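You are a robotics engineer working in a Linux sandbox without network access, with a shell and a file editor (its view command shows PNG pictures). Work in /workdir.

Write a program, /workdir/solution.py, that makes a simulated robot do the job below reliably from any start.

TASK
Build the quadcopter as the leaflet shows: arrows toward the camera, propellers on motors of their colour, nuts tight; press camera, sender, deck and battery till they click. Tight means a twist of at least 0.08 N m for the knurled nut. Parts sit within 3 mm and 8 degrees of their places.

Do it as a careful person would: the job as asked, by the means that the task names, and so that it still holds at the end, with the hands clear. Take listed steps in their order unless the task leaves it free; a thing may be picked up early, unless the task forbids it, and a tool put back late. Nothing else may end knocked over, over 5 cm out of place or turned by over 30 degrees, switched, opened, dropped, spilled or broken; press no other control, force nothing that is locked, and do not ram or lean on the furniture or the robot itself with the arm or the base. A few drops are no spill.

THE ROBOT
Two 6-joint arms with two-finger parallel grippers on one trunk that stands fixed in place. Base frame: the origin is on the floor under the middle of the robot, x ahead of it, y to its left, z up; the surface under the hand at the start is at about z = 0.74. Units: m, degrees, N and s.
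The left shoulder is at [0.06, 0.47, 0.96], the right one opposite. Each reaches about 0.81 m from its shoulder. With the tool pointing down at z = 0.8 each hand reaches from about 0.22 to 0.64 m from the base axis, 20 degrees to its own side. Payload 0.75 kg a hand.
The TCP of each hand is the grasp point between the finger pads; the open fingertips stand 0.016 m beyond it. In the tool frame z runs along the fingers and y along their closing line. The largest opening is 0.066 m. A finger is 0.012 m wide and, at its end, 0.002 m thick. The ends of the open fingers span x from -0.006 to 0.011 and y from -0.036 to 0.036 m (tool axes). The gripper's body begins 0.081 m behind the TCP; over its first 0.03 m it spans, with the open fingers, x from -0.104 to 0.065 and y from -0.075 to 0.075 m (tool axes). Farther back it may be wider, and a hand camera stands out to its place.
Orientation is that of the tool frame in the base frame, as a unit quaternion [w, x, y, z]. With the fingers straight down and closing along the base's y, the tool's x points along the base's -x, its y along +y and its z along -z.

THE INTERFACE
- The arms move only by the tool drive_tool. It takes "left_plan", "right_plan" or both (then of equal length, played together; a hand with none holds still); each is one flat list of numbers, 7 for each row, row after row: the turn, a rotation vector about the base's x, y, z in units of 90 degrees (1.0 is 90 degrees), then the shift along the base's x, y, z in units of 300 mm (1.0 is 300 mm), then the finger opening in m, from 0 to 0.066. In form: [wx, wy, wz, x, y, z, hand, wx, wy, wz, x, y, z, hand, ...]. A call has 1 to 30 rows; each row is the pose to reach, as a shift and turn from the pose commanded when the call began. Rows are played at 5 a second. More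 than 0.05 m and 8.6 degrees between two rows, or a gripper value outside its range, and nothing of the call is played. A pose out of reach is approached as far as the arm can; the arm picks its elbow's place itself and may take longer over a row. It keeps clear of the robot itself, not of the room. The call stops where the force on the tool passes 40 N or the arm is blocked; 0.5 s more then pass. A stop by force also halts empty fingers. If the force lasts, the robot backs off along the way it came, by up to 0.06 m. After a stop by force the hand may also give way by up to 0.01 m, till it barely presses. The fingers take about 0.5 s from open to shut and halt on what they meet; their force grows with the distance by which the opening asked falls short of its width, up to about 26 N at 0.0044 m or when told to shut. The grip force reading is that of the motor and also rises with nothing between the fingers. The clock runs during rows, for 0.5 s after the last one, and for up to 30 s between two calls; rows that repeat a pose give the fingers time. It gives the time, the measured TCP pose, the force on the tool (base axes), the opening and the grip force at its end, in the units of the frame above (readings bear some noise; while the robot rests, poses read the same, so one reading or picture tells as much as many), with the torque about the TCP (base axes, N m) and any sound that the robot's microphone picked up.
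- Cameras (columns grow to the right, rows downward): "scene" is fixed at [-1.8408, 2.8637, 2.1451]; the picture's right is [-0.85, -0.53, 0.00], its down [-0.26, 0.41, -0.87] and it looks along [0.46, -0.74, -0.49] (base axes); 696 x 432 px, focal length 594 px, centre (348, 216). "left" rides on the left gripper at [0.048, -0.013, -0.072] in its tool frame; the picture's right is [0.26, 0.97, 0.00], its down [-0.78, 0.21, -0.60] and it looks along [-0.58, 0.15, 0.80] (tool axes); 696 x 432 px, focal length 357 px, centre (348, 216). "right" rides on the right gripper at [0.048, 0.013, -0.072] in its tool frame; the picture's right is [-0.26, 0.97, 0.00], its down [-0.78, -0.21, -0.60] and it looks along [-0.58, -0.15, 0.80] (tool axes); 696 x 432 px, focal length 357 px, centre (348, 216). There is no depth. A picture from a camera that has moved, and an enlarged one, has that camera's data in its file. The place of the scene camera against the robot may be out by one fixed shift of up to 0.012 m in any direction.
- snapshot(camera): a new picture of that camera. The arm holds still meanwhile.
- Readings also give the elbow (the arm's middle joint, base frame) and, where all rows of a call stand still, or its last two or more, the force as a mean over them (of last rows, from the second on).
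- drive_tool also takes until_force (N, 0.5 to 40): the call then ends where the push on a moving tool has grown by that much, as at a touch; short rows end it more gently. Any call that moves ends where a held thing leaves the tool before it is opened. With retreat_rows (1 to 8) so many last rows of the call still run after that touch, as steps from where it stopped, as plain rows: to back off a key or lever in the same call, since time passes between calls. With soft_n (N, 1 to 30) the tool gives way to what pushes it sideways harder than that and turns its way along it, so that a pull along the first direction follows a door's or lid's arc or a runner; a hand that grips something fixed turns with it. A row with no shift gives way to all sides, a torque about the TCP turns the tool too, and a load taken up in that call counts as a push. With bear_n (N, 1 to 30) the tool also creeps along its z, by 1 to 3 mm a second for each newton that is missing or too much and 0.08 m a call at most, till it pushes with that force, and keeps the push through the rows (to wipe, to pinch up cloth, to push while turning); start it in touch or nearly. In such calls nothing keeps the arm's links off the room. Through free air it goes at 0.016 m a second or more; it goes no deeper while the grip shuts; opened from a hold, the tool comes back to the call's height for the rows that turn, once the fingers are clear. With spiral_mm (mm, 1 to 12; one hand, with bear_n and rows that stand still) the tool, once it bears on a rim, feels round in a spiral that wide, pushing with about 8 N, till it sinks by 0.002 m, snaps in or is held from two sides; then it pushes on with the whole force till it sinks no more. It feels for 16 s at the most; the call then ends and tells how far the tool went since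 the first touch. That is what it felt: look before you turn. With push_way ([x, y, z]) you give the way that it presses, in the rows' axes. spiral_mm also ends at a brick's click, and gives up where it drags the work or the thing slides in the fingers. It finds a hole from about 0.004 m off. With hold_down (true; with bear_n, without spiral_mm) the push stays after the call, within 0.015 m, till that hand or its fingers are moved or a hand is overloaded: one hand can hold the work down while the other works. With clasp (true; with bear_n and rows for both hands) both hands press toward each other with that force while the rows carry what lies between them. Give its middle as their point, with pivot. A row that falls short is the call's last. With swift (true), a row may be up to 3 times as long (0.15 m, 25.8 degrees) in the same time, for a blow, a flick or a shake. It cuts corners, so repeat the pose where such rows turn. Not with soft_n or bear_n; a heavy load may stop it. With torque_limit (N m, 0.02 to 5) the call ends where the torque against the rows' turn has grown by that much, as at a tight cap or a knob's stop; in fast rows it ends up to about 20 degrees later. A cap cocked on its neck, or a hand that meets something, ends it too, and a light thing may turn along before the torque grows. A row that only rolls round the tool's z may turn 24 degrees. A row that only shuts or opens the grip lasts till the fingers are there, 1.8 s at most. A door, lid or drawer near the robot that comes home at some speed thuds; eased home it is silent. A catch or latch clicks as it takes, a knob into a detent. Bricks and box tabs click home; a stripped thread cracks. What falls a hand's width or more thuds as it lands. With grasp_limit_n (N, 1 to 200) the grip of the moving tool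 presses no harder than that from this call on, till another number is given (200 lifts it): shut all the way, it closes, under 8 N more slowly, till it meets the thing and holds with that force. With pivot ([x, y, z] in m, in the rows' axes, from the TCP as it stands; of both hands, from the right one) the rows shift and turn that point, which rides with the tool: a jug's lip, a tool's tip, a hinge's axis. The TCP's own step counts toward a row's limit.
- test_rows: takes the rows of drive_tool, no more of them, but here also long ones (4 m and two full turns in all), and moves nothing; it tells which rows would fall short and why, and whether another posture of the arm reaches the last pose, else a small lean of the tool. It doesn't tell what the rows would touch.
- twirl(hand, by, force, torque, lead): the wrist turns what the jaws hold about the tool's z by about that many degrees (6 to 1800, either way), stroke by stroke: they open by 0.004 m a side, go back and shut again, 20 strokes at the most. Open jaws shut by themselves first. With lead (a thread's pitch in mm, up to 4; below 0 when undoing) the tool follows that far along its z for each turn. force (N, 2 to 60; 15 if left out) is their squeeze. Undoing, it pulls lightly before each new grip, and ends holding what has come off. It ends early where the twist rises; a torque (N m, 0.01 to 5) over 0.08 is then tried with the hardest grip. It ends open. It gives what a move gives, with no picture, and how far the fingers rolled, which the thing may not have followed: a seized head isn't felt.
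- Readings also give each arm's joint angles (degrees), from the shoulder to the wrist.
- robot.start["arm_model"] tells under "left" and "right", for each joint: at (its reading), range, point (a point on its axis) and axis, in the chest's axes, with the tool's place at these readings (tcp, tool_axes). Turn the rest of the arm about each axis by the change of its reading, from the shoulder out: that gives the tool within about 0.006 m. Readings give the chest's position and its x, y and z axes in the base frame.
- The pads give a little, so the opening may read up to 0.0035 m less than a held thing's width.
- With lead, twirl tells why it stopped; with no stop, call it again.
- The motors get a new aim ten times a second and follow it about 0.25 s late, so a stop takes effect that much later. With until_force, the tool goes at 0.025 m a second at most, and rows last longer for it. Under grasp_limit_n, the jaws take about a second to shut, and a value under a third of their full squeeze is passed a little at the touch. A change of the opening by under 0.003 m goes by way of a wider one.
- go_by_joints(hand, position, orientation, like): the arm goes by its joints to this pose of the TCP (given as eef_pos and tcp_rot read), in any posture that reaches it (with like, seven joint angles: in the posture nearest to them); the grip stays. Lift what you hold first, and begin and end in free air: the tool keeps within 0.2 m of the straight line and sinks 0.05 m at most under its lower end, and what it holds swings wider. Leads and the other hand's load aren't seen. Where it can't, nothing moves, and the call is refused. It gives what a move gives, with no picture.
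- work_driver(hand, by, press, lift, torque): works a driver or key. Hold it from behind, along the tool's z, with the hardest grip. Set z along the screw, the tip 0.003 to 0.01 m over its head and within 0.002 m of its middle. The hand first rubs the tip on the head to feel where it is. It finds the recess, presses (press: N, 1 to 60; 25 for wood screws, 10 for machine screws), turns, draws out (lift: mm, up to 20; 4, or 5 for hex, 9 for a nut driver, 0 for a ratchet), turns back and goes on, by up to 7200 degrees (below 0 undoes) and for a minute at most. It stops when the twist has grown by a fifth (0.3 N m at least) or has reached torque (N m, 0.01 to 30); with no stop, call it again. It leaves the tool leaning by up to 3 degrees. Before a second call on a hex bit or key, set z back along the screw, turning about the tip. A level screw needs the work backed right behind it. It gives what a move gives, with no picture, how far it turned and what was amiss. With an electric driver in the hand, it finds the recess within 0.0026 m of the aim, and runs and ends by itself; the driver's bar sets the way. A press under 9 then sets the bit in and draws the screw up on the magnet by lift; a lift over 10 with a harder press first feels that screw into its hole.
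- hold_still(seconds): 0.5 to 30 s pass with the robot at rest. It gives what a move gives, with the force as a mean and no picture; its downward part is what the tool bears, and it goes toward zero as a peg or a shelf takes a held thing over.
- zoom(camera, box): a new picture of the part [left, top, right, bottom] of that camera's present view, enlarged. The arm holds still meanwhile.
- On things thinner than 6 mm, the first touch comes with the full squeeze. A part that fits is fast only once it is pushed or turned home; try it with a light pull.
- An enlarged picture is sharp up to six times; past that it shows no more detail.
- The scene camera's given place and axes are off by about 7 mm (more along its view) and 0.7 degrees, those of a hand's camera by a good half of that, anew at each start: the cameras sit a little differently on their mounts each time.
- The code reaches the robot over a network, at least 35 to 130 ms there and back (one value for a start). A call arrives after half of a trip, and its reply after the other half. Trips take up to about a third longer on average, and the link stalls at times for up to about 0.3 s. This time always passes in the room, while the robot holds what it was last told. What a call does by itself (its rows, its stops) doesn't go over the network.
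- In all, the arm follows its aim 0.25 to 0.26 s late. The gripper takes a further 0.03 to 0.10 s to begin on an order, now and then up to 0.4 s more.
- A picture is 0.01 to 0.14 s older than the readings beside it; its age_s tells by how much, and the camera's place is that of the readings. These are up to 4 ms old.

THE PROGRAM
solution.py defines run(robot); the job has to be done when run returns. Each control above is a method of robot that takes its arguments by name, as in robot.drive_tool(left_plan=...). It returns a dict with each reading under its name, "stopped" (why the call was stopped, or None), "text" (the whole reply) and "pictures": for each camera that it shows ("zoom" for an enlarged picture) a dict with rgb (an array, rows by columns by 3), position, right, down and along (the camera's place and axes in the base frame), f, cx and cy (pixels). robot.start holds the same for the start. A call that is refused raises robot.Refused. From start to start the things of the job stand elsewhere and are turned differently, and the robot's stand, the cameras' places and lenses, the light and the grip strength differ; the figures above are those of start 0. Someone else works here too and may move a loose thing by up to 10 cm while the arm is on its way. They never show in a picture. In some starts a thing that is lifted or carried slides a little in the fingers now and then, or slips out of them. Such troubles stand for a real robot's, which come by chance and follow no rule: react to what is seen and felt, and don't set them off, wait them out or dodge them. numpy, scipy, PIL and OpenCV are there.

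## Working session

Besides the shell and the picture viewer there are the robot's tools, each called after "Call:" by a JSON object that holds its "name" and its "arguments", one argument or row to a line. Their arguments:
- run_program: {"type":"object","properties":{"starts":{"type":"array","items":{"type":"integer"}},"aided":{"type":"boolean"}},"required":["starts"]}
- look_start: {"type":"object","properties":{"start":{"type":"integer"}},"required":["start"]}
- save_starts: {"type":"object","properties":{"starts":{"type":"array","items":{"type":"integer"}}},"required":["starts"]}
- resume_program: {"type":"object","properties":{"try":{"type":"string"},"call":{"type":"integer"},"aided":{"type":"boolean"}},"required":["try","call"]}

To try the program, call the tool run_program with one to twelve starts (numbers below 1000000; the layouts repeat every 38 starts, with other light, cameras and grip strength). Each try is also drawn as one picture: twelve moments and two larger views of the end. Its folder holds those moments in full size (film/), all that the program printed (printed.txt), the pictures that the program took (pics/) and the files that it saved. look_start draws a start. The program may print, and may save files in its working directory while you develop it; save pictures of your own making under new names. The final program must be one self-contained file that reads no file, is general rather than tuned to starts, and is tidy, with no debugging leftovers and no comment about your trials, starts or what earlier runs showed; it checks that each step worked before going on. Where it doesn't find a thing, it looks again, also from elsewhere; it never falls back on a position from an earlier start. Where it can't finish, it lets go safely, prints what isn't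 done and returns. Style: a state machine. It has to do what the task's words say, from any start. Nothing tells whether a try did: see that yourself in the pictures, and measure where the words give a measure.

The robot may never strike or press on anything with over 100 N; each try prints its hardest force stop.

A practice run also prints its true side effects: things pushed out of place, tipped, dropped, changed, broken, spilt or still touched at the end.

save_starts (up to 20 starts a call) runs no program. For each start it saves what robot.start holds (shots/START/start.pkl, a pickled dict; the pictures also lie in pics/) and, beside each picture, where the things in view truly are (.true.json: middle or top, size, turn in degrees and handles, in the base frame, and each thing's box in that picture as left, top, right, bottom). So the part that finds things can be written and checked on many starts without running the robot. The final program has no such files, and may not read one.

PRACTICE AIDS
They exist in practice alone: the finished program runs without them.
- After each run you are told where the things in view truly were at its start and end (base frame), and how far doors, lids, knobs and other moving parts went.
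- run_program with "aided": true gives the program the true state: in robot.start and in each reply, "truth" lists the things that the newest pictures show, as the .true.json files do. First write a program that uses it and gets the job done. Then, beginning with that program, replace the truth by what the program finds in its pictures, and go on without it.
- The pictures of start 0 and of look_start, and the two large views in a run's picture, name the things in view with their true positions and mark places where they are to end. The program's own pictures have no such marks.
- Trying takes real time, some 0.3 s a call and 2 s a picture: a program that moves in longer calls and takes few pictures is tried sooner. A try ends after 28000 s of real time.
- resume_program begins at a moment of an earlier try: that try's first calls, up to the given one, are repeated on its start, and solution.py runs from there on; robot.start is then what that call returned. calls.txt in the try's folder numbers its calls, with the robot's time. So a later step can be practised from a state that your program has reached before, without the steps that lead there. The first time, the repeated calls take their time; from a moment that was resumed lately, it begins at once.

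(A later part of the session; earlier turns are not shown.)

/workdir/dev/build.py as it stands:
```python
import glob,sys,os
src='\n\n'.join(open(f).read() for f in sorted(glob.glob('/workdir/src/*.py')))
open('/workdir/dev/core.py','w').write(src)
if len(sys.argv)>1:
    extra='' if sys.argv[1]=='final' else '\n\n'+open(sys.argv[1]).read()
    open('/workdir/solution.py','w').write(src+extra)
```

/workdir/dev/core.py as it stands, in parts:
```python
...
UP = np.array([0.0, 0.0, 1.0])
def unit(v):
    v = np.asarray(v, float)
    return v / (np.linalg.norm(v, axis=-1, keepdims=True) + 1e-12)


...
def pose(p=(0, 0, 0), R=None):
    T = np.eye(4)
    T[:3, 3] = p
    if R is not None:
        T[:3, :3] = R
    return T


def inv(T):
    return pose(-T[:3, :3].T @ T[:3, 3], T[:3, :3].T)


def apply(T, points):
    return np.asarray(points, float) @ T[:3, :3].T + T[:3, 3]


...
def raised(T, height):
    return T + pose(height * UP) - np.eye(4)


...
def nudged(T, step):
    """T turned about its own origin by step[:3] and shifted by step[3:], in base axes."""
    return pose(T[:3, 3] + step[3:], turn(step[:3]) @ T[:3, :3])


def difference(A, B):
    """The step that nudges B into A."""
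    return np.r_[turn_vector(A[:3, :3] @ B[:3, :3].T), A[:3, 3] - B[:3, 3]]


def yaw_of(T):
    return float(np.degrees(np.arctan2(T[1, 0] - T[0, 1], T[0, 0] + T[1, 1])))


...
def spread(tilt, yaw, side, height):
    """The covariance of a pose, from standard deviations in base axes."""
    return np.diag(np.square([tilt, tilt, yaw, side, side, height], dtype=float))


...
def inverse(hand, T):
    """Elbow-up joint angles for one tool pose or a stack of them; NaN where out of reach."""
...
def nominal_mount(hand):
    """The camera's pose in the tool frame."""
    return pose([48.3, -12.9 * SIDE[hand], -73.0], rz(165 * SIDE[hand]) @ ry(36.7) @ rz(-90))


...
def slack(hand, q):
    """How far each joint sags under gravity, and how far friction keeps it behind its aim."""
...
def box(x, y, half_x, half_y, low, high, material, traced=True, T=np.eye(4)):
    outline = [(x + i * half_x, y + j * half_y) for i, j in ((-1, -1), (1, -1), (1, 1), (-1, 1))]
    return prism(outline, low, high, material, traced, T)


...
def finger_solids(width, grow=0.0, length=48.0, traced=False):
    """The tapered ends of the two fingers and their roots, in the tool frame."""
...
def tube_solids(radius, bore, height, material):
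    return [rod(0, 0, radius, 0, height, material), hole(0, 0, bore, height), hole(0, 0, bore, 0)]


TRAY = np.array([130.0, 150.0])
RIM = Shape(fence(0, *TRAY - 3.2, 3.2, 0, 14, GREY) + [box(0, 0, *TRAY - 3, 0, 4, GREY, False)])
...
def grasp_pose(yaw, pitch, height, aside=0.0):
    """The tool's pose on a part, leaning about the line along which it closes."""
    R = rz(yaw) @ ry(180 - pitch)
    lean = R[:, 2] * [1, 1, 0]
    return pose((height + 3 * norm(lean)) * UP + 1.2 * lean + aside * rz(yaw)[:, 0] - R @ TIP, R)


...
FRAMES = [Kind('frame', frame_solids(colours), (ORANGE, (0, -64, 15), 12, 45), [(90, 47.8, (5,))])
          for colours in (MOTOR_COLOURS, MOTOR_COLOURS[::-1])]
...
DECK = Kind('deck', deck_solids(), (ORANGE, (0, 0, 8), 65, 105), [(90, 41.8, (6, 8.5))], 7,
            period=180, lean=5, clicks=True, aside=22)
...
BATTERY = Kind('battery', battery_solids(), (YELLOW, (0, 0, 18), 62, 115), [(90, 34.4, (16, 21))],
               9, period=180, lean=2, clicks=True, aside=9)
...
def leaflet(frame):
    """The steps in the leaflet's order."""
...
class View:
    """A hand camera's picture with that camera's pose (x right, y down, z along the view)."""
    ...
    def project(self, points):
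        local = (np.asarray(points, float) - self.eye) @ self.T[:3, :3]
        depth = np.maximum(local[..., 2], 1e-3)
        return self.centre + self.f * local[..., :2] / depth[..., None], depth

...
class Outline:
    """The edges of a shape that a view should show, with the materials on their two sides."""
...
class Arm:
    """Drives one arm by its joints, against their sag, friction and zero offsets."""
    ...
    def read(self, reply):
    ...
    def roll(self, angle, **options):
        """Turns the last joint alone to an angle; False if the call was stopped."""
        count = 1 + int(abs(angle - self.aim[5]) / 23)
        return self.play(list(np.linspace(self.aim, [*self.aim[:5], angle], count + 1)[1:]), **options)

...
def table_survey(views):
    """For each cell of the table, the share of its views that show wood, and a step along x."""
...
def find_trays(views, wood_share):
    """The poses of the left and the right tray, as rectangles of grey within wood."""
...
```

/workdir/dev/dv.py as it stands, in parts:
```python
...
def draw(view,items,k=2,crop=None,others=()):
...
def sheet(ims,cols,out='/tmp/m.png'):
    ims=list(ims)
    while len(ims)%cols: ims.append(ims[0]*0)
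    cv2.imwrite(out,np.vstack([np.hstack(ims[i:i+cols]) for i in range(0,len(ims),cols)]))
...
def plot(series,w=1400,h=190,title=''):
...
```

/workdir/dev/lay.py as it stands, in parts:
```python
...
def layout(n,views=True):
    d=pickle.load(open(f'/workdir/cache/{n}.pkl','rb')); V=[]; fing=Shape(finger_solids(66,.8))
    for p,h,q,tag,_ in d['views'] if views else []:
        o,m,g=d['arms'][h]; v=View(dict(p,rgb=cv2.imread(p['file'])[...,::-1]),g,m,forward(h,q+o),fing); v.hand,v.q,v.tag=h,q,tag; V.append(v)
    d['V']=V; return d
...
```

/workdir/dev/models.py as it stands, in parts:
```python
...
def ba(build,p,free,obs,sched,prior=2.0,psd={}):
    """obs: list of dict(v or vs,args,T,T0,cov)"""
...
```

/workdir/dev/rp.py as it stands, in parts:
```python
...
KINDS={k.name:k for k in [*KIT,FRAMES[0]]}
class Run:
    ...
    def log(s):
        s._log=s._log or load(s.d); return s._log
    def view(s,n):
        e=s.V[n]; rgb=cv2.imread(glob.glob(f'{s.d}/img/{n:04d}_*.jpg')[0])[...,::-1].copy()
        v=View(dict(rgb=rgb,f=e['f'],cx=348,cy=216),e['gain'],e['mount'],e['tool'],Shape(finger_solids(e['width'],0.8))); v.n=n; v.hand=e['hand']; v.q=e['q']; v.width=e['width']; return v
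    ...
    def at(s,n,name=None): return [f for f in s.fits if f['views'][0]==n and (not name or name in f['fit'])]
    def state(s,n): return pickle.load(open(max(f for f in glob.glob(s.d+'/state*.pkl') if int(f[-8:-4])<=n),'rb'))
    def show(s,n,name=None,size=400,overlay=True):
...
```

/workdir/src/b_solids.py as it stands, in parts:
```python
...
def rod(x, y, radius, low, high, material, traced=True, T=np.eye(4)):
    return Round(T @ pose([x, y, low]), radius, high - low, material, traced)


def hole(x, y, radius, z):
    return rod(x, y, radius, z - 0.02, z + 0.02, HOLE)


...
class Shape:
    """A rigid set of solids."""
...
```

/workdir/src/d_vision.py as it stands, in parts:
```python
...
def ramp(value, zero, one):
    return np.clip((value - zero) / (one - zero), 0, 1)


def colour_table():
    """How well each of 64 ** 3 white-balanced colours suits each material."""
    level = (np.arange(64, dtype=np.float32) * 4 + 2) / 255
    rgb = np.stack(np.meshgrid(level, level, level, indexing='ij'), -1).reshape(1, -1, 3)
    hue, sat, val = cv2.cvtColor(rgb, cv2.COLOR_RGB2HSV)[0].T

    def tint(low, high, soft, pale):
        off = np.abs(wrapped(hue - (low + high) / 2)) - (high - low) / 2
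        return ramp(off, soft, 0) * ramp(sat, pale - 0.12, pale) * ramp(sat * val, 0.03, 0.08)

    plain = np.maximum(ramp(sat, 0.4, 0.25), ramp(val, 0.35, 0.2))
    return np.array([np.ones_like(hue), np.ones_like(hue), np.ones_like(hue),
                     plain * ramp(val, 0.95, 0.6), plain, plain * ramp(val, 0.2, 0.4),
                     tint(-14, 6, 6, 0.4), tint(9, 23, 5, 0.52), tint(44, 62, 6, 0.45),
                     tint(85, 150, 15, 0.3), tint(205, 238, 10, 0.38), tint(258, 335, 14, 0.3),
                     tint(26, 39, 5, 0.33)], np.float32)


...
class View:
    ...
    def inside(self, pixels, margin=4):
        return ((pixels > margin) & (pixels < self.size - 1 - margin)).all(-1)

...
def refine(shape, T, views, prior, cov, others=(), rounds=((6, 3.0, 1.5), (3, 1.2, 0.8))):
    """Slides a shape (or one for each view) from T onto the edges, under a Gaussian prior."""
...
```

```bash
cd /workdir/dev; cat > t_band.py <<'E'
from rp import *
def moves(r):
    cur={}; last={}
    for e in r.log:
        kw=e['kw']
        if e['name']=='go_by_joints': h=kw['hand']; cur[h]=pose(np.array(kw['position'])*1e3,Rotation.from_quat(np.roll(kw['orientation'],-1)).as_matrix())
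        elif e['name']=='drive_tool':
            h='left' if 'left_plan' in kw else 'right'
            if h not in cur: continue
            x=np.array(kw[h+'_plan'][-7:]); cur[h]=nudged(cur[h],np.r_[x[:3]*90,x[3:6]*300])
        else: continue
        A=Arm.__new__(Arm); A.hand=h; A.sounds=''; A.read(e['r']); q=A.q; a=inverse(h,cur[h])
        if e['r']['stopped']: del cur[h]
        elif h in last and e['name']=='drive_tool': yield e,h,a+slack(h,q)[0],last[h],q,len(kw[h+'_plan'])//7
        last[h]=q
if __name__=='__main__':
  D={}
  for d in sys.argv[1:]:
    for e,h,a,q0,q,n in moves(Run(d)):
        if e['tag']=='insert' and n==1 and e['r'][h+'_contact_force'][2]<2.4: D.setdefault(d+h,[]).append((a-q0,q-q0))
  D=[np.array(v) for v in D.values()][:5]
  sheet([plot([(v[:,0,j],v[:,1,j],0) for v in D],460,380,f'q{j+1}') for j in range(6)],3)
E
python t_band.py 020_start0 020_start1
```

```text
(no output)
```

View /tmp/m.png

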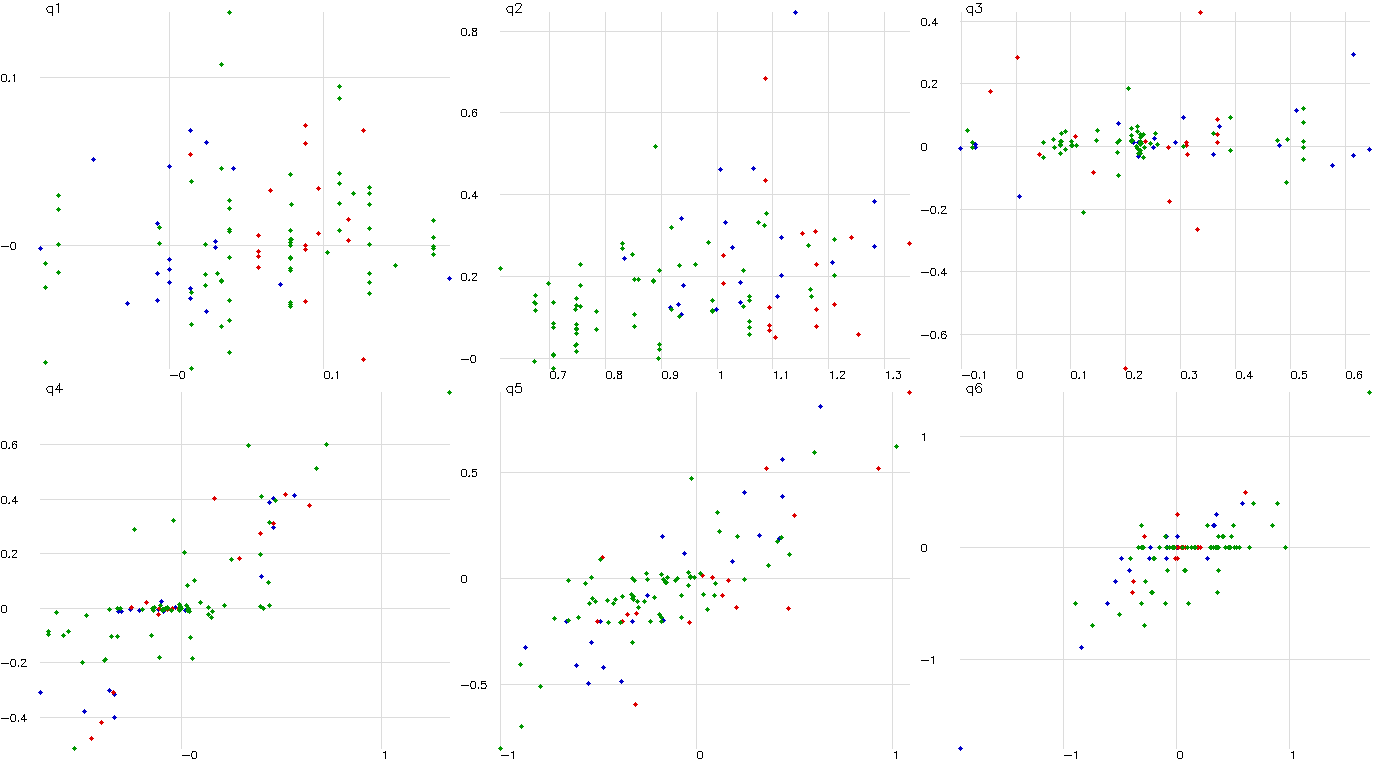

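```bash
cd /workdir/dev; sed -n 1,20p ../src/b_solids.py; grep -n "^def \|^class " ../src/b_solids.py; grep -n -A32 "^def ba" models.py; python - <<'E'
from rp import *
ims=[]
for d in ('020_start0','020_start1'):
    r=Run(d)
    for f in r.fits:
        if f['tag']=='grasp' and f['fit']=='standoff' and len(f['views'])==2:
            v=r.view(f['views'][0]); e=unit((v.eye-f['T'][:3,3])*[1,1,0])
            P=apply(f['T'],[[0,0,8],[0,0,15],[0,0,28]])+np.outer([4.9,4.9,3.7],e)
            print(cv2.cvtColor(np.float32(v.at(v.project(P)[0])[None])/255,cv2.COLOR_RGB2HSV)[0][[0,2]].ravel(),end=' ')
r=Run('020_start1')
ns=[f['views'][0] for f in r.fits if f['tag']=='grasp' and f['fit']=='nut' and len(f['views'])==2][1::2]
sheet([r.show(n,'nut',280,False) for n in ns],5)
E
```

```text
# ---------------------------------------------------------------------------- solids

(ANY, HOLE, METAL, DARK, GREY, WHITE, RED, ORANGE, YELLOW, GREEN, BLUE, PURPLE,
 WOOD) = MATERIALS = range(13)


class Hull:
    """A convex solid. Its edges are sampled as (point, tangent, two face normals)."""

    def __init__(self, corners, material, traced=True):
        self.corners = np.asarray(corners, float)
        self.material, self.traced = material, traced
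        hull = ConvexHull(self.corners)
        _, first, face = np.unique(hull.equations.round(5) + 0.0, axis=0, return_index=True,
                                   return_inverse=True)
        self.normals, self.offsets = hull.equations[first, :3], -hull.equations[first, 3]
        edges = {}
        for i, (triangle, others) in enumerate(zip(hull.simplices, hull.neighbors)):
            for k, j in enumerate(others):
                if hull.equations[i, :3] @ hull.equations[j, :3] < 0.9999:
7:class Hull:
45:class Round:
90:def prism(outline, low, high, material, traced=True, T=np.eye(4)):
94:def box(x, y, half_x, half_y, low, high, material, traced=True, T=np.eye(4)):
99:def rod(x, y, radius, low, high, material, traced=True, T=np.eye(4)):
103:def hole(x, y, radius, z):
107:def arrow(tip, neck, tail, head, stem, z):
112:class Shape:
31:def ba(build,p,free,obs,sched,prior=2.0,psd={}):
32-    """obs: list of dict(v or vs,args,T,T0,cov)"""
33-    p=dict(p); p0=dict(p); n=len(free); pr=np.array([psd.get(k,prior) for k in free])
34-    for reach,width in sched:
35-        cache={}
36-        H=np.diag(1/pr**2); b=np.array([p0[k]-p[k] for k in free])/pr**2; Q=[]
37-        for o in obs:
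38-            vs=o.get('vs') or [o['v']]; args=o.get('args',[()]*len(vs))
39-            for a in args:
40-                if a not in cache: cache[a]=build(p,*a),[build({**p,k:p[k]+1e-6},*a) for k in free]
41-            f=refine([cache[a][0] for a in args],o['T'],vs,o['T0'],o['cov'],o.get('others',()),rounds=((reach,width*1.3,width),)); o['T']=T=f.T; o['q']=f.quality; Q.append(f.quality)
42-            if not f.outlines: continue
43-            rows=[]
44-            for ol in f.outlines:
45-                S,Ss=cache[args[vs.index(ol.view)]]
46-                m,w,J=ol.residuals(T,width); eye=apply(inv(T),ol.view.eye); E0=S.edges(eye)[0][:,0]
47-                Jp=np.zeros((len(m),n))
48-                for i,s in enumerate(Ss):
49-                    E=s.edges(eye)[0][:,0]
50-                    if len(E)==len(E0) and np.abs(E-E0).max()<1e-2: Jp[:,i]=(((E-E0)[ol.index]/1e-6)@T[:3,:3].T*J[:,3:]).sum(1)
51-                rows.append((m,w,J,Jp))
52-            m,w,J,Jp=map(np.concatenate,zip(*rows))
53-            w=w/width**2; K=np.linalg.inv(o['cov']); A=J.T@(J*w[:,None])+K; B=J.T@(Jp*w[:,None]); 
54-            H+=Jp.T@(Jp*w[:,None])-B.T@np.linalg.solve(A,B); b+=Jp.T@(w*m)-B.T@np.linalg.solve(A,J.T@(w*m)+K@difference(o['T0'],T))
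55-        d=np.linalg.solve(H,b)
56-        for i,k in enumerate(free): p[k]+=d[i]*1.2
57-    sd=np.sqrt(np.diag(np.linalg.inv(H)))
58-    print('q',np.percentile(Q,[0,25,50,100])); print(','.join(f'{k}={p[k]:.{3 if pr[i]<.3 else 2}f}'+('?' if sd[i]>0.1*pr[i] else '') for i,k in enumerate(free)))
59-    return p
[270.     0.03   0.25 274.9    0.59   0.65] [  0.     0.     0.35 278.18   0.61   0.28] [349.76   0.46   0.35 283.08   0.64   0.24] [346.29   0.52   0.26 281.67   0.65   0.22] [356.     0.52   0.23 280.     0.65   0.24] [350.     0.54   0.22 277.14   0.62   0.27] [350.62   0.52   0.24 274.5    0.56   0.84] [346.88   0.56   0.22 275.32   0.57   0.85] [358.06   0.48   0.25 277.14   0.63   0.26] [352.26   0.53   0.23 273.33   0.62   0.4 ] [355.71   0.53   0.21 276.77   0.65   0.19] [349.66   0.54   0.21 276.73   0.61   0.31] [287.59   0.5    0.23 314.21   0.3    1.  ] [285.52   0.56   0.2  300.     0.36   0.91] [276.52   0.49   0.36 305.     0.39   0.96] [276.82   0.53   0.33 290.77   0.44   0.92] [276.     0.48   0.36 304.47   0.39   0.96] [274.88   0.5    0.34 297.45   0.39   0.93] [274.67   0.48   0.36 306.45   0.38   0.97] [275.22   0.52   0.35 298.14   0.41   0.93] [ 15.     0.5    0.41 279.05   0.57   0.43] [ 13.58   0.51   0.41 283.5    0.6    0.26] [341.41   0.6    0.47 289.83   0.55   0.42] [340.62   0.61   0.42 288.     0.54   0.44] 
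```

View /tmp/m.png

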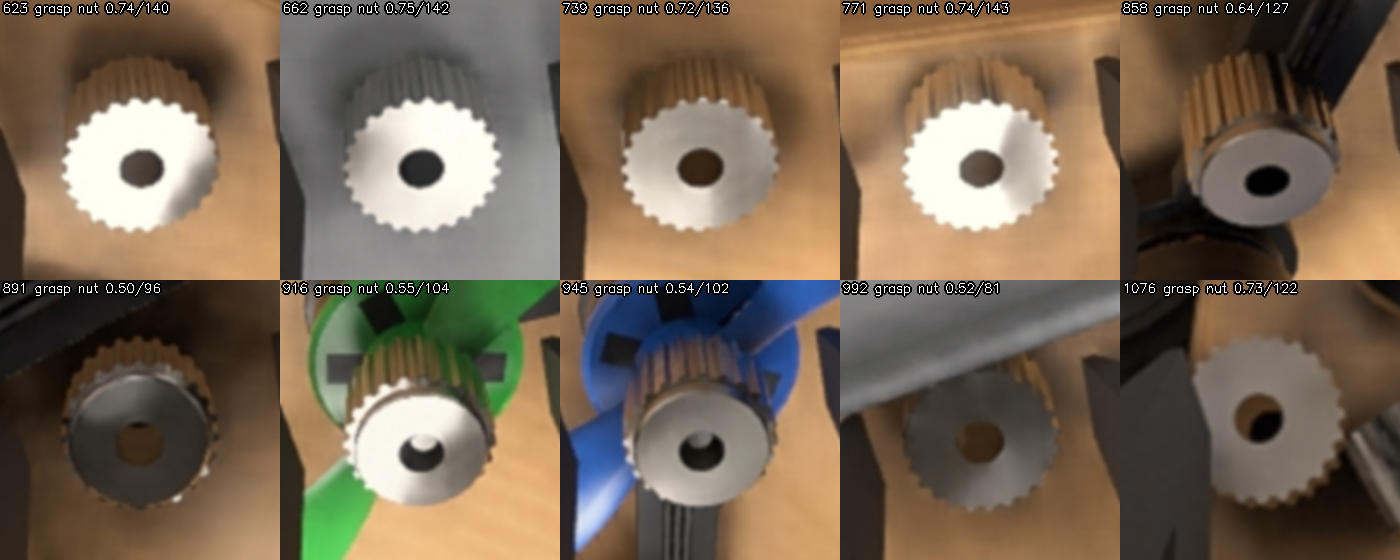

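```bash
cd /workdir/dev; python - <<'E'
import re
s=open('../src/b_solids.py').read(); s=s.replace(""" WOOD) = MATERIALS = range(13)""",""" ANODISED, WOOD) = range(14)"""); open('../src/b_solids.py','w').write(s)
s=open('../src/d_vision.py').read(); s=s.replace("""                     tint(26, 39, 5, 0.33)]""","""                     np.maximum(tint(258, 335, 14, 0.14), tint(330, 364, 6, 0.35) * ramp(val, 0.62, 0.5)),
                     tint(26, 39, 5, 0.33)]"""); open('../src/d_vision.py','w').write(s)
E
grep -n MATERIALS ../src/*.py; python build.py; cat > t_small.py <<'E'
from rp import *
from models import ba
def collect(name,runs):
    obs=[]
    for d in runs:
        r=Run(d); fs=[f for f in r.fits if f['fit']==name and f['tag']=='grasp' and len(f['views'])==2]
        for a,b in zip(fs,fs[1:]):
            if b['views'][1]!=a['views'][0] or b['T'][2,3]>748.5: continue
            st=r.state(b['views'][0]); T=b['T'].copy(); z=739.5+4*any((np.abs(apply(inv(t),T[:3,3])[:2])<TRAY).all() for t in st['trays'])
            vs=[r.view(n) for n in (*b['views'],a['views'][1])]; top=apply(T,[0,0,KINDS[name].height]); s=top-vs[0].eye; T=pose(top+s*(z-T[2,3])/s[2]-KINDS[name].height*UP)
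            obs.append(dict(vs=vs,T=T,T0=T,cov=spread(.2,5,5,.3),n=b['views'][0],others=[(RIM,t) for t in st['trays'][:2]]))
    return obs
if __name__=='__main__':
  runs=('020_start0','020_start1')
  obs=collect('standoff',runs); b=lambda p:Shape(tube_solids(p['r'],p['b'],p['h'],ANODISED))
  p=ba(b,dict(r=4.95,b=2.4,h=28),['r','b','h'],obs,[(6,3),(4,1.5),(3,1),(3,.8),(3,.8)])
  ims=[draw(o['vs'][0],[(b(p),o['T'])],3,230) for o in obs][:12]
  print('free z',np.array([[refine(b(p),o['T'],vs,o['T'],spread(2,5,5,5),o['others']).T[2,3]-o['T'][2,3] for o in obs for vs in [o['vs'][:k]]] for k in(1,3)]))
  obs=[o for o in collect('nut',runs) if o['n']!=891]; b=lambda p:Shape([rod(0,0,p['r'],p['c'],12,METAL),rod(0,0,7.5,0,p['c'],METAL),hole(0,0,p['b'],12)])
  p=ba(b,dict(r=8.3,b=2.5,c=2.5),['r','b','c'],obs,[(6,3),(4,1.5),(3,1),(3,.8),(3,.8)])
  print('free z',np.array([[refine(b(p),o['T'],vs,o['T'],spread(2,5,5,5),o['others']).T[2,3]-o['T'][2,3] for o in obs for vs in [o['vs'][:k]]] for k in(1,3)]))
  sheet(ims+[draw(o['vs'][0],[(b(p),o['T'])],3,230) for o in obs],6)
E
python t_small.py
```

```text
q [0.49 0.6  0.65 0.85]
r=4.77,b=2.17,h=27.98
free z [[ 0.71  0.2   1.48  0.32  2.    1.94 -0.01 -0.32 -0.47 -1.18  1.02 -0.45]
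 [-1.68 -2.33  0.35 -0.92 -0.06  0.16 -0.06  0.04  0.14  1.03  0.85  0.73]]
q [0.58 0.76 0.78 0.79]
r=8.32,b=2.43,c=1.93
free z [[ 0.02 -0.59 -0.48 -0.11 -1.36  0.21]
 [ 0.01  0.45  0.16 -0.13  0.47  0.23]]
```

View /tmp/m.png

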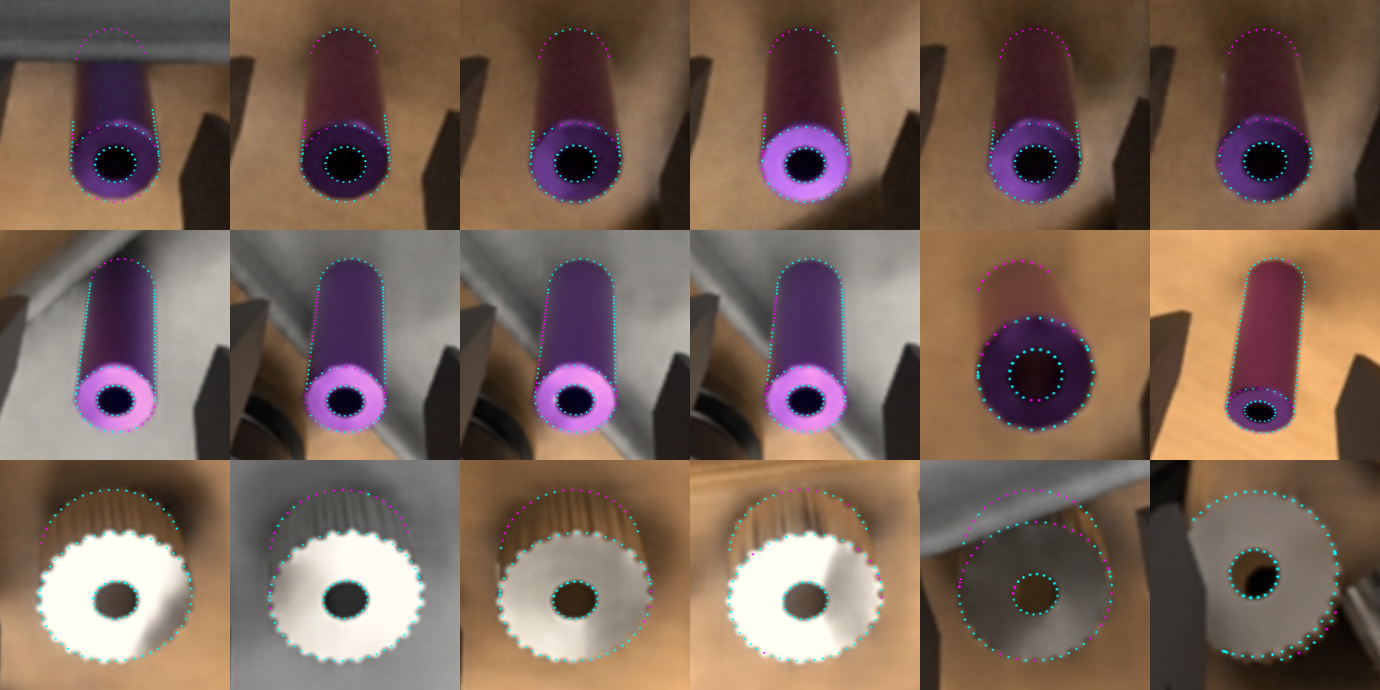

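```bash
cd /workdir/dev; python - <<'E'
from rp import *
ims=[]
for d,ns in (('020_start0',(257,259,401)),('020_start1',(299,992,465))):
    r=Run(d); st=r.state(100); print([(t[:2,3],round(yaw_of(t),1)) for t in st['trays'][:2]],st['F'][:2,3],[(t['name'],t['centre'],t['size']) for t in r.log[0]['r']['truth'] if 'tray' in t['name'] or 'frame' in t['name']])
    for n in ns:
        v=r.view(n); ims.append(cv2.resize(draw(v,[(RIM,t) for t in st['trays'][:2]],1),None,fx=.7,fy=.7,interpolation=cv2.INTER_AREA))
sheet(ims,3)
E
```

```text
[(array([455.68, 338.51]), -90.1), (array([ 474.02, -277.9 ]), -93.8)] [358.99  36.56] [('quadcopter frame', [0.445, 0.056, 0.763], [0.193, 0.193, 0.047])]
[(array([460.55, 182.23]), -90.1), (array([ 472.01, -416.77]), -83.6)] [389.51 -84.12] [('quadcopter frame', [0.378, -0.119, 0.763], [0.193, 0.193, 0.047])]
```

View /tmp/m.png

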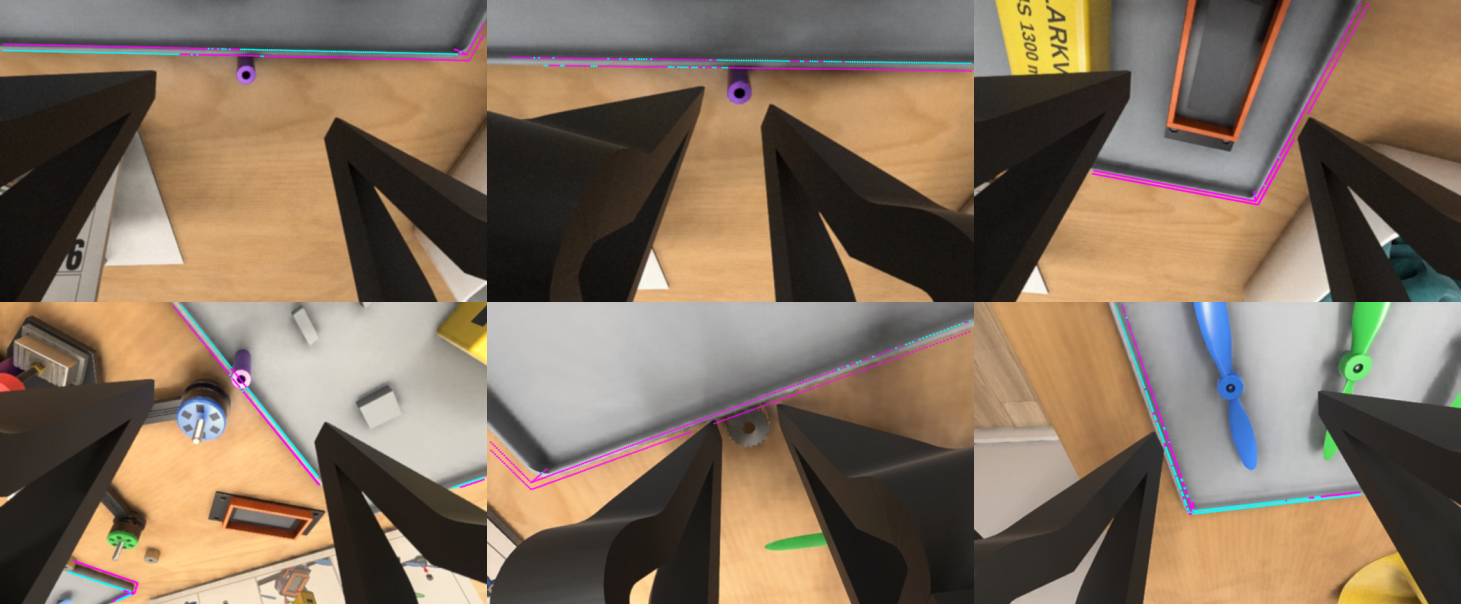

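```bash
cd /workdir/dev; sed -i 's/own = (which == solid) \& (np.abs(hit - depth) < 1.5 + slack)/own = (which == solid) \& (np.abs(hit - depth) < 5 + slack)/' ../src/d_vision.py; python build.py; cat t_det.py | head -30; python - <<'E'
from rp import *
from lay import layout
from models import ba
obs=[];E=[]
for n in range(0,38,3):
    L=layout(n); V=L['V']; w,_=table_survey(V)
    for T in find_trays(V,w):
        near=sorted(V,key=lambda v:-v.inside(v.project(apply(T,RIM.corners))[0]).mean())[:4]
        obs.append(dict(vs=near,T=T,T0=T,cov=spread(.05,3,6,.3)))
b=lambda p:Shape([box(0,0,p['x'],p['y'],p['l'],p['h'],GREY)])
p=ba(b,dict(x=130,y=150,h=14,l=0),['x','y','h','l'],obs,[(8,3),(4,1.5),(3,1),(3,.8),(3,.8)])
print(np.array([difference(o['T'],o['T0'])[2:5] for o in obs]).T)
E
```

```text
from lay import *
NAMES={'power board':'red power board','spacer':'orange stack spacer','flight board':'blue flight board','camera':'white flight camera','sender':'silver video sender','standoff':'purple standoff','deck':'top deck','battery':'yellow flight battery','nut':'knurled nut','blue propeller':'blue propeller','green propeller':'green propeller'}
if __name__=='__main__':
  for n in map(int,sys.argv[1:]):
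    d=layout(n); V=d['V']; room=Room(); room.frame=Thing(FRAMES[0].shape,d["F"],FRAMES[0]); room.survey(V); room.find_parts(V)
    bad=[th.kind.name for th in room.parts if not [t for t in d['truth'] if t['name']==NAMES[th.kind.name] and norm(np.array(t['centre'])*1e3-th.middle)<18]]
    if bad or len(room.parts)!=19: print(n,len(room.parts),bad)
    pickle.dump(dict(ground=room.ground,bare=room.bare,F=d['F'],trays=[t.T for t in room.trays],parts=[(t.kind.name,t.T) for t in room.parts]),open(f'../cache/room{n}.pkl','wb'))
q [0.43 0.63 0.67 0.76]
x=128.59,y=148.31,h=13.84,l=2.37
[[ 0.17 -0.13 -0.05 -0.28 -0.2   0.33 -0.23 -0.32 -0.17  0.03 -0.16  0.12 -0.41  0.08  0.15 -0.07 -0.54  0.41  0.18  0.23 -0.11 -0.07  0.13  0.11 -0.08 -0.17]
 [-1.03 -0.98  0.03  1.41 -0.5   0.12 -1.51  0.56 -1.48 -1.3  -1.75 -1.25 -0.85 -1.64  0.85 -1.46 -0.99 -0.82 -0.87 -0.87 -1.38 -1.65  0.33 -1.   -1.67 -1.8 ]
 [-1.71 -0.97 -1.64  3.27 -1.59  0.73  0.72  3.7  -0.65 -0.81 -1.66 -1.34  0.09  1.53 -1.34 -0.87  0.02  1.44 -0.61  0.88 -1.42 -0.88  0.91  1.62 -1.38  1.24]]
```

```bash
cd /workdir/dev; python - <<'E'
from rp import *
steps=leaflet(FRAMES[0]); F=pose([400,0,740])
for kind in (DECK,BATTERY):
    i=[s.kind for s in steps].index(kind); others=[(s.kind.shape,F@s.seat) for s in steps[:i]]; w=kind.holds[0][1]
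    for h in (0,8,25):
      for off in (-kind.aside,0,kind.aside):
        o=[]
        for pitch in (-30,-20,-10,0,10,20,30):
            g=grasp_pose(90,pitch,kind.holds[0][2][0],off); P=raised(F@steps[i].seat,h)
            v=View(dict(f=357,cx=348,cy=216,rgb=np.zeros((432,696,3),np.uint8)),np.ones(3),nominal_mount('left'),P@g,Shape(finger_solids(w,.8)))
            o.append(Outline(FRAMES[0].shape,F,v,others+[(kind.shape,P)]).weight.sum())
        print(kind.name,h,off,np.int32(o))
E
```

```text
Traceback (most recent call last):
  File "<stdin>", line 6, in <module>
AttributeError: 'Kind' object has no attribute 'aside'
```

```bash
cd /workdir/dev; python - <<'E'
from rp import *
steps=leaflet(FRAMES[0]); F=pose([400,0,740])
for kind,a in ((DECK,22),(BATTERY,12)):
    i=[s.kind for s in steps].index(kind); others=[(s.kind.shape,F@s.seat) for s in steps[:i]]; w=kind.holds[0][1]
    for off in (-a,0,a):
      o=[]
      for h in (0,8,25):
        for pitch in (-30,-20,-10,0,10,20,30):
            g=grasp_pose(90,pitch,kind.holds[0][2][0],off); P=raised(F@steps[i].seat,h)
            v=View(dict(f=357,cx=348,cy=216,rgb=np.zeros((432,696,3),np.uint8)),np.ones(3),nominal_mount('left'),P@g,Shape(finger_solids(w,.8)))
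            o.append(Outline(FRAMES[0].shape,F,v,others+[(kind.shape,P)]).weight.sum())
      print(kind.name,off,*np.int32(o).reshape(3,-1))
print(grasp_pose(0,10,0,5))
E
```

```text
deck -22 [336 285 267 218 156 114  96] [288 272 243 193 136  78  86] [267 282 246 189 117  76 136]
deck 0 [214 125  65  39  21  41  91] [176 100  49  25  22  47 135] [198 123  47  20  35 114 271]
deck 22 [117  69  59  61  90 144 211] [ 99  36  22  50 102 193 255] [117  25  30  74 154 289 472]
battery -12 [194 173 136  89  45  67 136] [193 181 141  80  51  81 188] [186 197 157  63  61 128 323]
battery 0 [184 122  44  22  39  78 187] [181 114  48  27  51 120 213] [177 113  50  42  82 202 389]
battery 12 [148  67  31  33  73 157 229] [164  66  27  40  93 197 353] [177  73  34  61 152 322 411]
[[-0.98  0.    0.17  5.88]
 [ 0.    1.    0.    0.  ]
 [-0.17  0.   -0.98 16.89]
 [ 0.    0.    0.    1.  ]]
```

```bash
cd /workdir/dev; python - <<'E'
from rp import *
r=Run('020_start1')
for a,b in ((620,643),(660,674),(737,751),(769,783)):
    for f in r.fits:
        n=f['views'][0]
        if a<=n<=b and f['fit']=='nut':
            fr=r.at(n,'frame'); print(n,f['tag'],'hold',(inv(r.V[n]['tool'])@f['T'])[:3,3],'tool',r.V[n]['tool'][:3,3],*(['motor',apply(fr[-1]['T'],[82,-82,0]),fr[-1]['support'].round()] if fr else []))
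    print()
E
```

```text
623 grasp hold [ 3.66 -0.22 19.94] tool [ 273.72 -327.38  759.54]
626 grasp hold [ 2.61 -0.22 20.43] tool [ 272.61 -327.34  781.59]
628 align hold [ 2.32 -0.15 21.02] tool [285.01 -59.45 816.81] motor [288.17 -60.3  739.19] 181.0
630 align hold [ 2.17 -0.09 21.36] tool [288.24 -56.61 816.52] motor [287.95 -60.25 739.63] 194.0
632 insert hold [ 1.92 -0.05 21.64] tool [288.87 -57.22 810.2 ] motor [288.25 -60.46 739.31] 197.0
634 insert hold [ 1.86 -0.05 21.74] tool [289.31 -57.57 809.72] motor [288.19 -60.32 739.48] 189.0
636 insert hold [ 1.77 -0.09 21.85] tool [289.54 -57.81 809.58] motor [288.51 -60.21 739.43] 188.0
638 insert hold [ 1.73 -0.12 21.92] tool [289.4  -58.08 809.3 ] motor [288.36 -60.41 739.62] 183.0
640 insert hold [ 1.73 -0.12 21.95] tool [289.   -58.5  807.53] motor [288.09 -60.42 739.55] 179.0
642 insert hold [ 1.88 -0.21 21.84] tool [288.89 -58.81 805.58] motor [288.14 -60.45 740.07] 172.0

660 grasp hold [ 4.19  0.38 36.65] tool [ 486.7  -340.41  781.87]
662 grasp hold [ 3.42 -0.3  21.1 ] tool [ 486.51 -339.81  765.19]
665 grasp hold [ 2.15 -0.2  21.48] tool [ 486.35 -339.59  785.3 ]
667 align hold [ 1.8  -0.2  22.02] tool [288.61 -57.29 823.83] motor [288.4  -60.39 739.14] 219.0
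669 insert hold [ 1.61 -0.24 22.33] tool [289.1  -57.61 810.21] motor [288.21 -60.17 739.67] 192.0
671 insert hold [ 1.48 -0.23 22.53] tool [289.1  -58.45 808.13] motor [288.39 -60.35 739.6 ] 185.0
673 insert hold [ 1.44 -0.24 22.6 ] tool [288.59 -58.92 805.94] motor [288.19 -60.26 739.41] 182.0

737 grasp hold [ 3.57 -0.71 32.86] tool [ 554.25 -168.01  773.61]
739 grasp hold [ 2.76 -0.76 22.78] tool [ 554.83 -168.08  761.22]
742 grasp hold [ 1.43 -0.29 22.5 ] tool [ 554.85 -168.36  782.1 ]
744 align hold [ 1.39 -0.26 22.53] tool [452.3  -62.46 823.79] motor [287.9  -60.64 740.62] 186.0
746 insert hold [ 1.47 -0.2  22.51] tool [454.48 -62.77 813.13] motor [287.79 -60.62 739.85] 168.0
748 insert hold [ 1.58 -0.15 22.38] tool [452.31 -64.09 808.68] motor [287.78 -60.92 740.1 ] 159.0
750 insert hold [ 1.61 -0.08 22.38] tool [453.18 -62.97 806.43] motor [287.87 -61.01 739.95] 156.0

771 grasp hold [ 3.8   0.62 18.29] tool [ 267.36 -112.09  758.55]
774 grasp hold [ 3.94 -0.07 18.58] tool [ 266.92 -111.71  779.66]
776 align hold [ 3.86 -0.15 18.95] tool [289.32 -59.36 818.28] motor [288.32 -60.28 739.32] 199.0
778 insert hold [ 3.79 -0.22 19.11] tool [289.49 -57.38 806.07] motor [288.29 -60.38 739.16] 194.0
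780 insert hold [ 3.72 -0.2  19.21] tool [289.61 -58.48 803.94] motor [288.06 -60.51 739.33] 200.0
782 insert hold [ 3.52 -0.19 19.38] tool [289.45 -58.39 802.31] motor [287.84 -61.14 739.18] 199.0
```

```bash
cd /workdir/dev; python - <<'E'
from rp import *
r=Run('020_start1')
for e in r.log[788:804]+r.log[835:852]:
    R=e['r']
    if e['name']=='snapshot':
        f=r.at(e['n'])[-1]; print(e['n'],'   frame',f['T'][:3,3],round(yaw_of(f['T']),1),round(f['support']),[(t['name'][:5],t['yaw'],t['foot_top_z'][0]) for t in R['truth'] if 'prop' in t['name'] and 'tray' not in t['name'] or 'nut' in t['name']])
    else: print(e['n'],len(e['kw'].get('right_plan',[]))//7,np.array(R['right_eef_pos'])*1e3,R['right_joint angles'][-1],R['right_width'],R['right_contact_force'],R['right_wrist_torque'][2],R['stopped'] or '')
f=[f for f in r.fits if f['views'][0]>852 and f['fit']=='frame'][0]; print(f['views'],f['T'][:3,3],yaw_of(f['T']))
print([e['r']['text'] for e in r.log[835:852] if e['r'].get('stopped')][0][:420])
E
```

```text
788 21 [285.2 -58.4 821. ] -160.2 0.0337 [-3.1, -3.1, 1.5] 0.01 
789    frame [ 368.04 -144.27  739.09] 178.8 258 [('blue ', -2.0, 0.77), ('green', 179.0, 0.77), ('blue ', -1.0, 0.77), ('green', 179.0, 0.77), ('knurl', 170.0, 0.74), ('knurl', -38.0, 0.783)]
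790 3 [283.9 -59.8 801.4] -166.0 0.0337 [0.0, 1.2, 2.3] 0.02 
791 1 [284.1 -59.4 801.1] -166.0 0.0337 [-3.7, -5.1, 1.3] 0.04 
792 1 [284.5 -59.  800.9] -165.5 0.0337 [-0.4, -0.1, -1.1] -0.04 
793    frame [ 368.13 -144.31  738.83] 178.8 237 [('blue ', -2.0, 0.77), ('green', 179.0, 0.77), ('blue ', -1.0, 0.77), ('green', 179.0, 0.77), ('knurl', 170.0, 0.74), ('knurl', -38.0, 0.783)]
794 1 [285.  -58.4 801.1] -165.6 0.0156 [0.6, 3.1, 0.7] 0.05 
795 15 [285.4 -58.4 801.6] 167.6 0.0156 [1.8, 3.3, -0.5] -0.02 
796 1 [285.6 -58.4 801.6] 167.7 0.0299 [2.1, 2.5, -1.6] -0.02 
797 15 [285.6 -57.9 802.6] -166.0 0.0299 [1.4, 1.5, -1.2] 0.01 
798 1 [285.6 -57.8 802.6] -166.2 0.0299 [-0.1, 0.4, 0.3] 0.0 
799 1 [285.3 -58.9 801.6] -166.2 0.0299 [0.4, 2.6, 1.6] 0.01 
800    frame [ 368.54 -144.13  738.96] 178.6 237 [('blue ', -2.0, 0.77), ('green', 179.0, 0.77), ('blue ', -1.0, 0.77), ('green', 179.0, 0.77), ('knurl', 170.0, 0.74), ('knurl', -11.0, 0.782)]
801 1 [285.  -58.9 801.4] -166.2 0.015 [0.7, 1.1, 2.2] -0.01 
802 15 [283.5 -60.2 800.8] 167.6 0.015 [-2.2, -3.7, 1.2] 0.01 
803 1 [283.9 -60.4 800.8] 167.7 0.0299 [-0.2, -1.1, 1.0] 0.01 
835    frame [ 365.6  -146.08  738.99] -179.9 230 [('blue ', -1.0, 0.77), ('green', -180.0, 0.77), ('blue ', 1.0, 0.77), ('green', -179.0, 0.77), ('knurl', 170.0, 0.74), ('knurl', 87.0, 0.779)]
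836 1 [278.9 -63.9 796. ] -166.0 0.0296 [2.3, 5.1, -2.4] 0.03 
837 1 [279.5 -62.6 797. ] -165.8 0.0296 [-1.0, 0.0, -2.5] -0.02 
838 1 [280.8 -62.8 797.4] -166.2 0.0296 [-0.1, -0.7, -2.0] 0.05 
839 1 [280.5 -62.5 797.7] -166.3 0.0156 [1.4, 2.1, -1.0] 0.01 
840 15 [280.7 -62.5 798.5] 167.3 0.0156 [0.4, 0.6, -0.3] -0.01 
841 1 [281.  -62.5 798.7] 167.4 0.0306 [1.2, 1.3, -2.1] 0.02 
842 15 [282.4 -62.1 800. ] -165.6 0.0306 [-0.4, 1.4, -0.9] 0.02 
843 1 [282.8 -61.  800.2] -166.1 0.0306 [0.1, -0.3, 0.9] 0.04 
844 1 [281.8 -62.8 797.5] -166.1 0.0306 [-0.2, -0.9, 1.2] 0.0 
845 1 [280.5 -64.  797.6] -166.1 0.0306 [0.7, 2.2, -1.2] 0.02 
846    frame [ 365.67 -146.09  738.76] -180.0 241 [('blue ', -1.0, 0.77), ('green', -180.0, 0.77), ('blue ', 0.0, 0.77), ('green', -180.0, 0.77), ('knurl', 170.0, 0.74), ('knurl', 113.0, 0.779)]
847 1 [280.7 -61.5 797.7] -165.8 0.0306 [-1.1, -1.4, 1.2] -0.01 
848 1 [281.2 -61.3 797.7] -165.7 0.015 [-1.7, -3.9, 1.5] -0.01 
849 15 [282.2 -61.9 797.6] -13.2 0.015 [0.5, -1.4, -0.6] -0.2 stopped in row 9 (right hand): the torque grew by the amount asked; the commanded pose is now the measured one
850 1 [282.6 -62.1 797.5] -14.2 0.0296 [0.9, 0.0, -0.9] -0.09 
851 4 [281.8 -62.6 830.7] -15.4 0.0296 [0.0, 1.0, -3.3] 0.01 
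[863] [ 366.53 -145.14  739.99] 178.56627754685832
time: 889.5
left_eef_pos: [0.2945, 0.4787, 1.0181]
left_tcp_rot: [-0.003, 0.005, 1.0, 0.03]
left_contact_force: [-0.3, 0.4, 0.6]
left_wrist_torque: [0.0, 0.0, 0.01]
left_width: 0.0656
left_grasp_force: 0.0
left_joint angles: [0.8, -22.7, 0.0, 120.8, -3.5, 82.4, 0.6]
left_elbow: [-0.001, 0.471, 1.26]
right_eef_pos: [0.2822, -0.0619, 0.7976]
right_tcp_rot: [0.004, -0.612, 0.791, -0.006]
right_contact_force: [0.5, -1.4,
```

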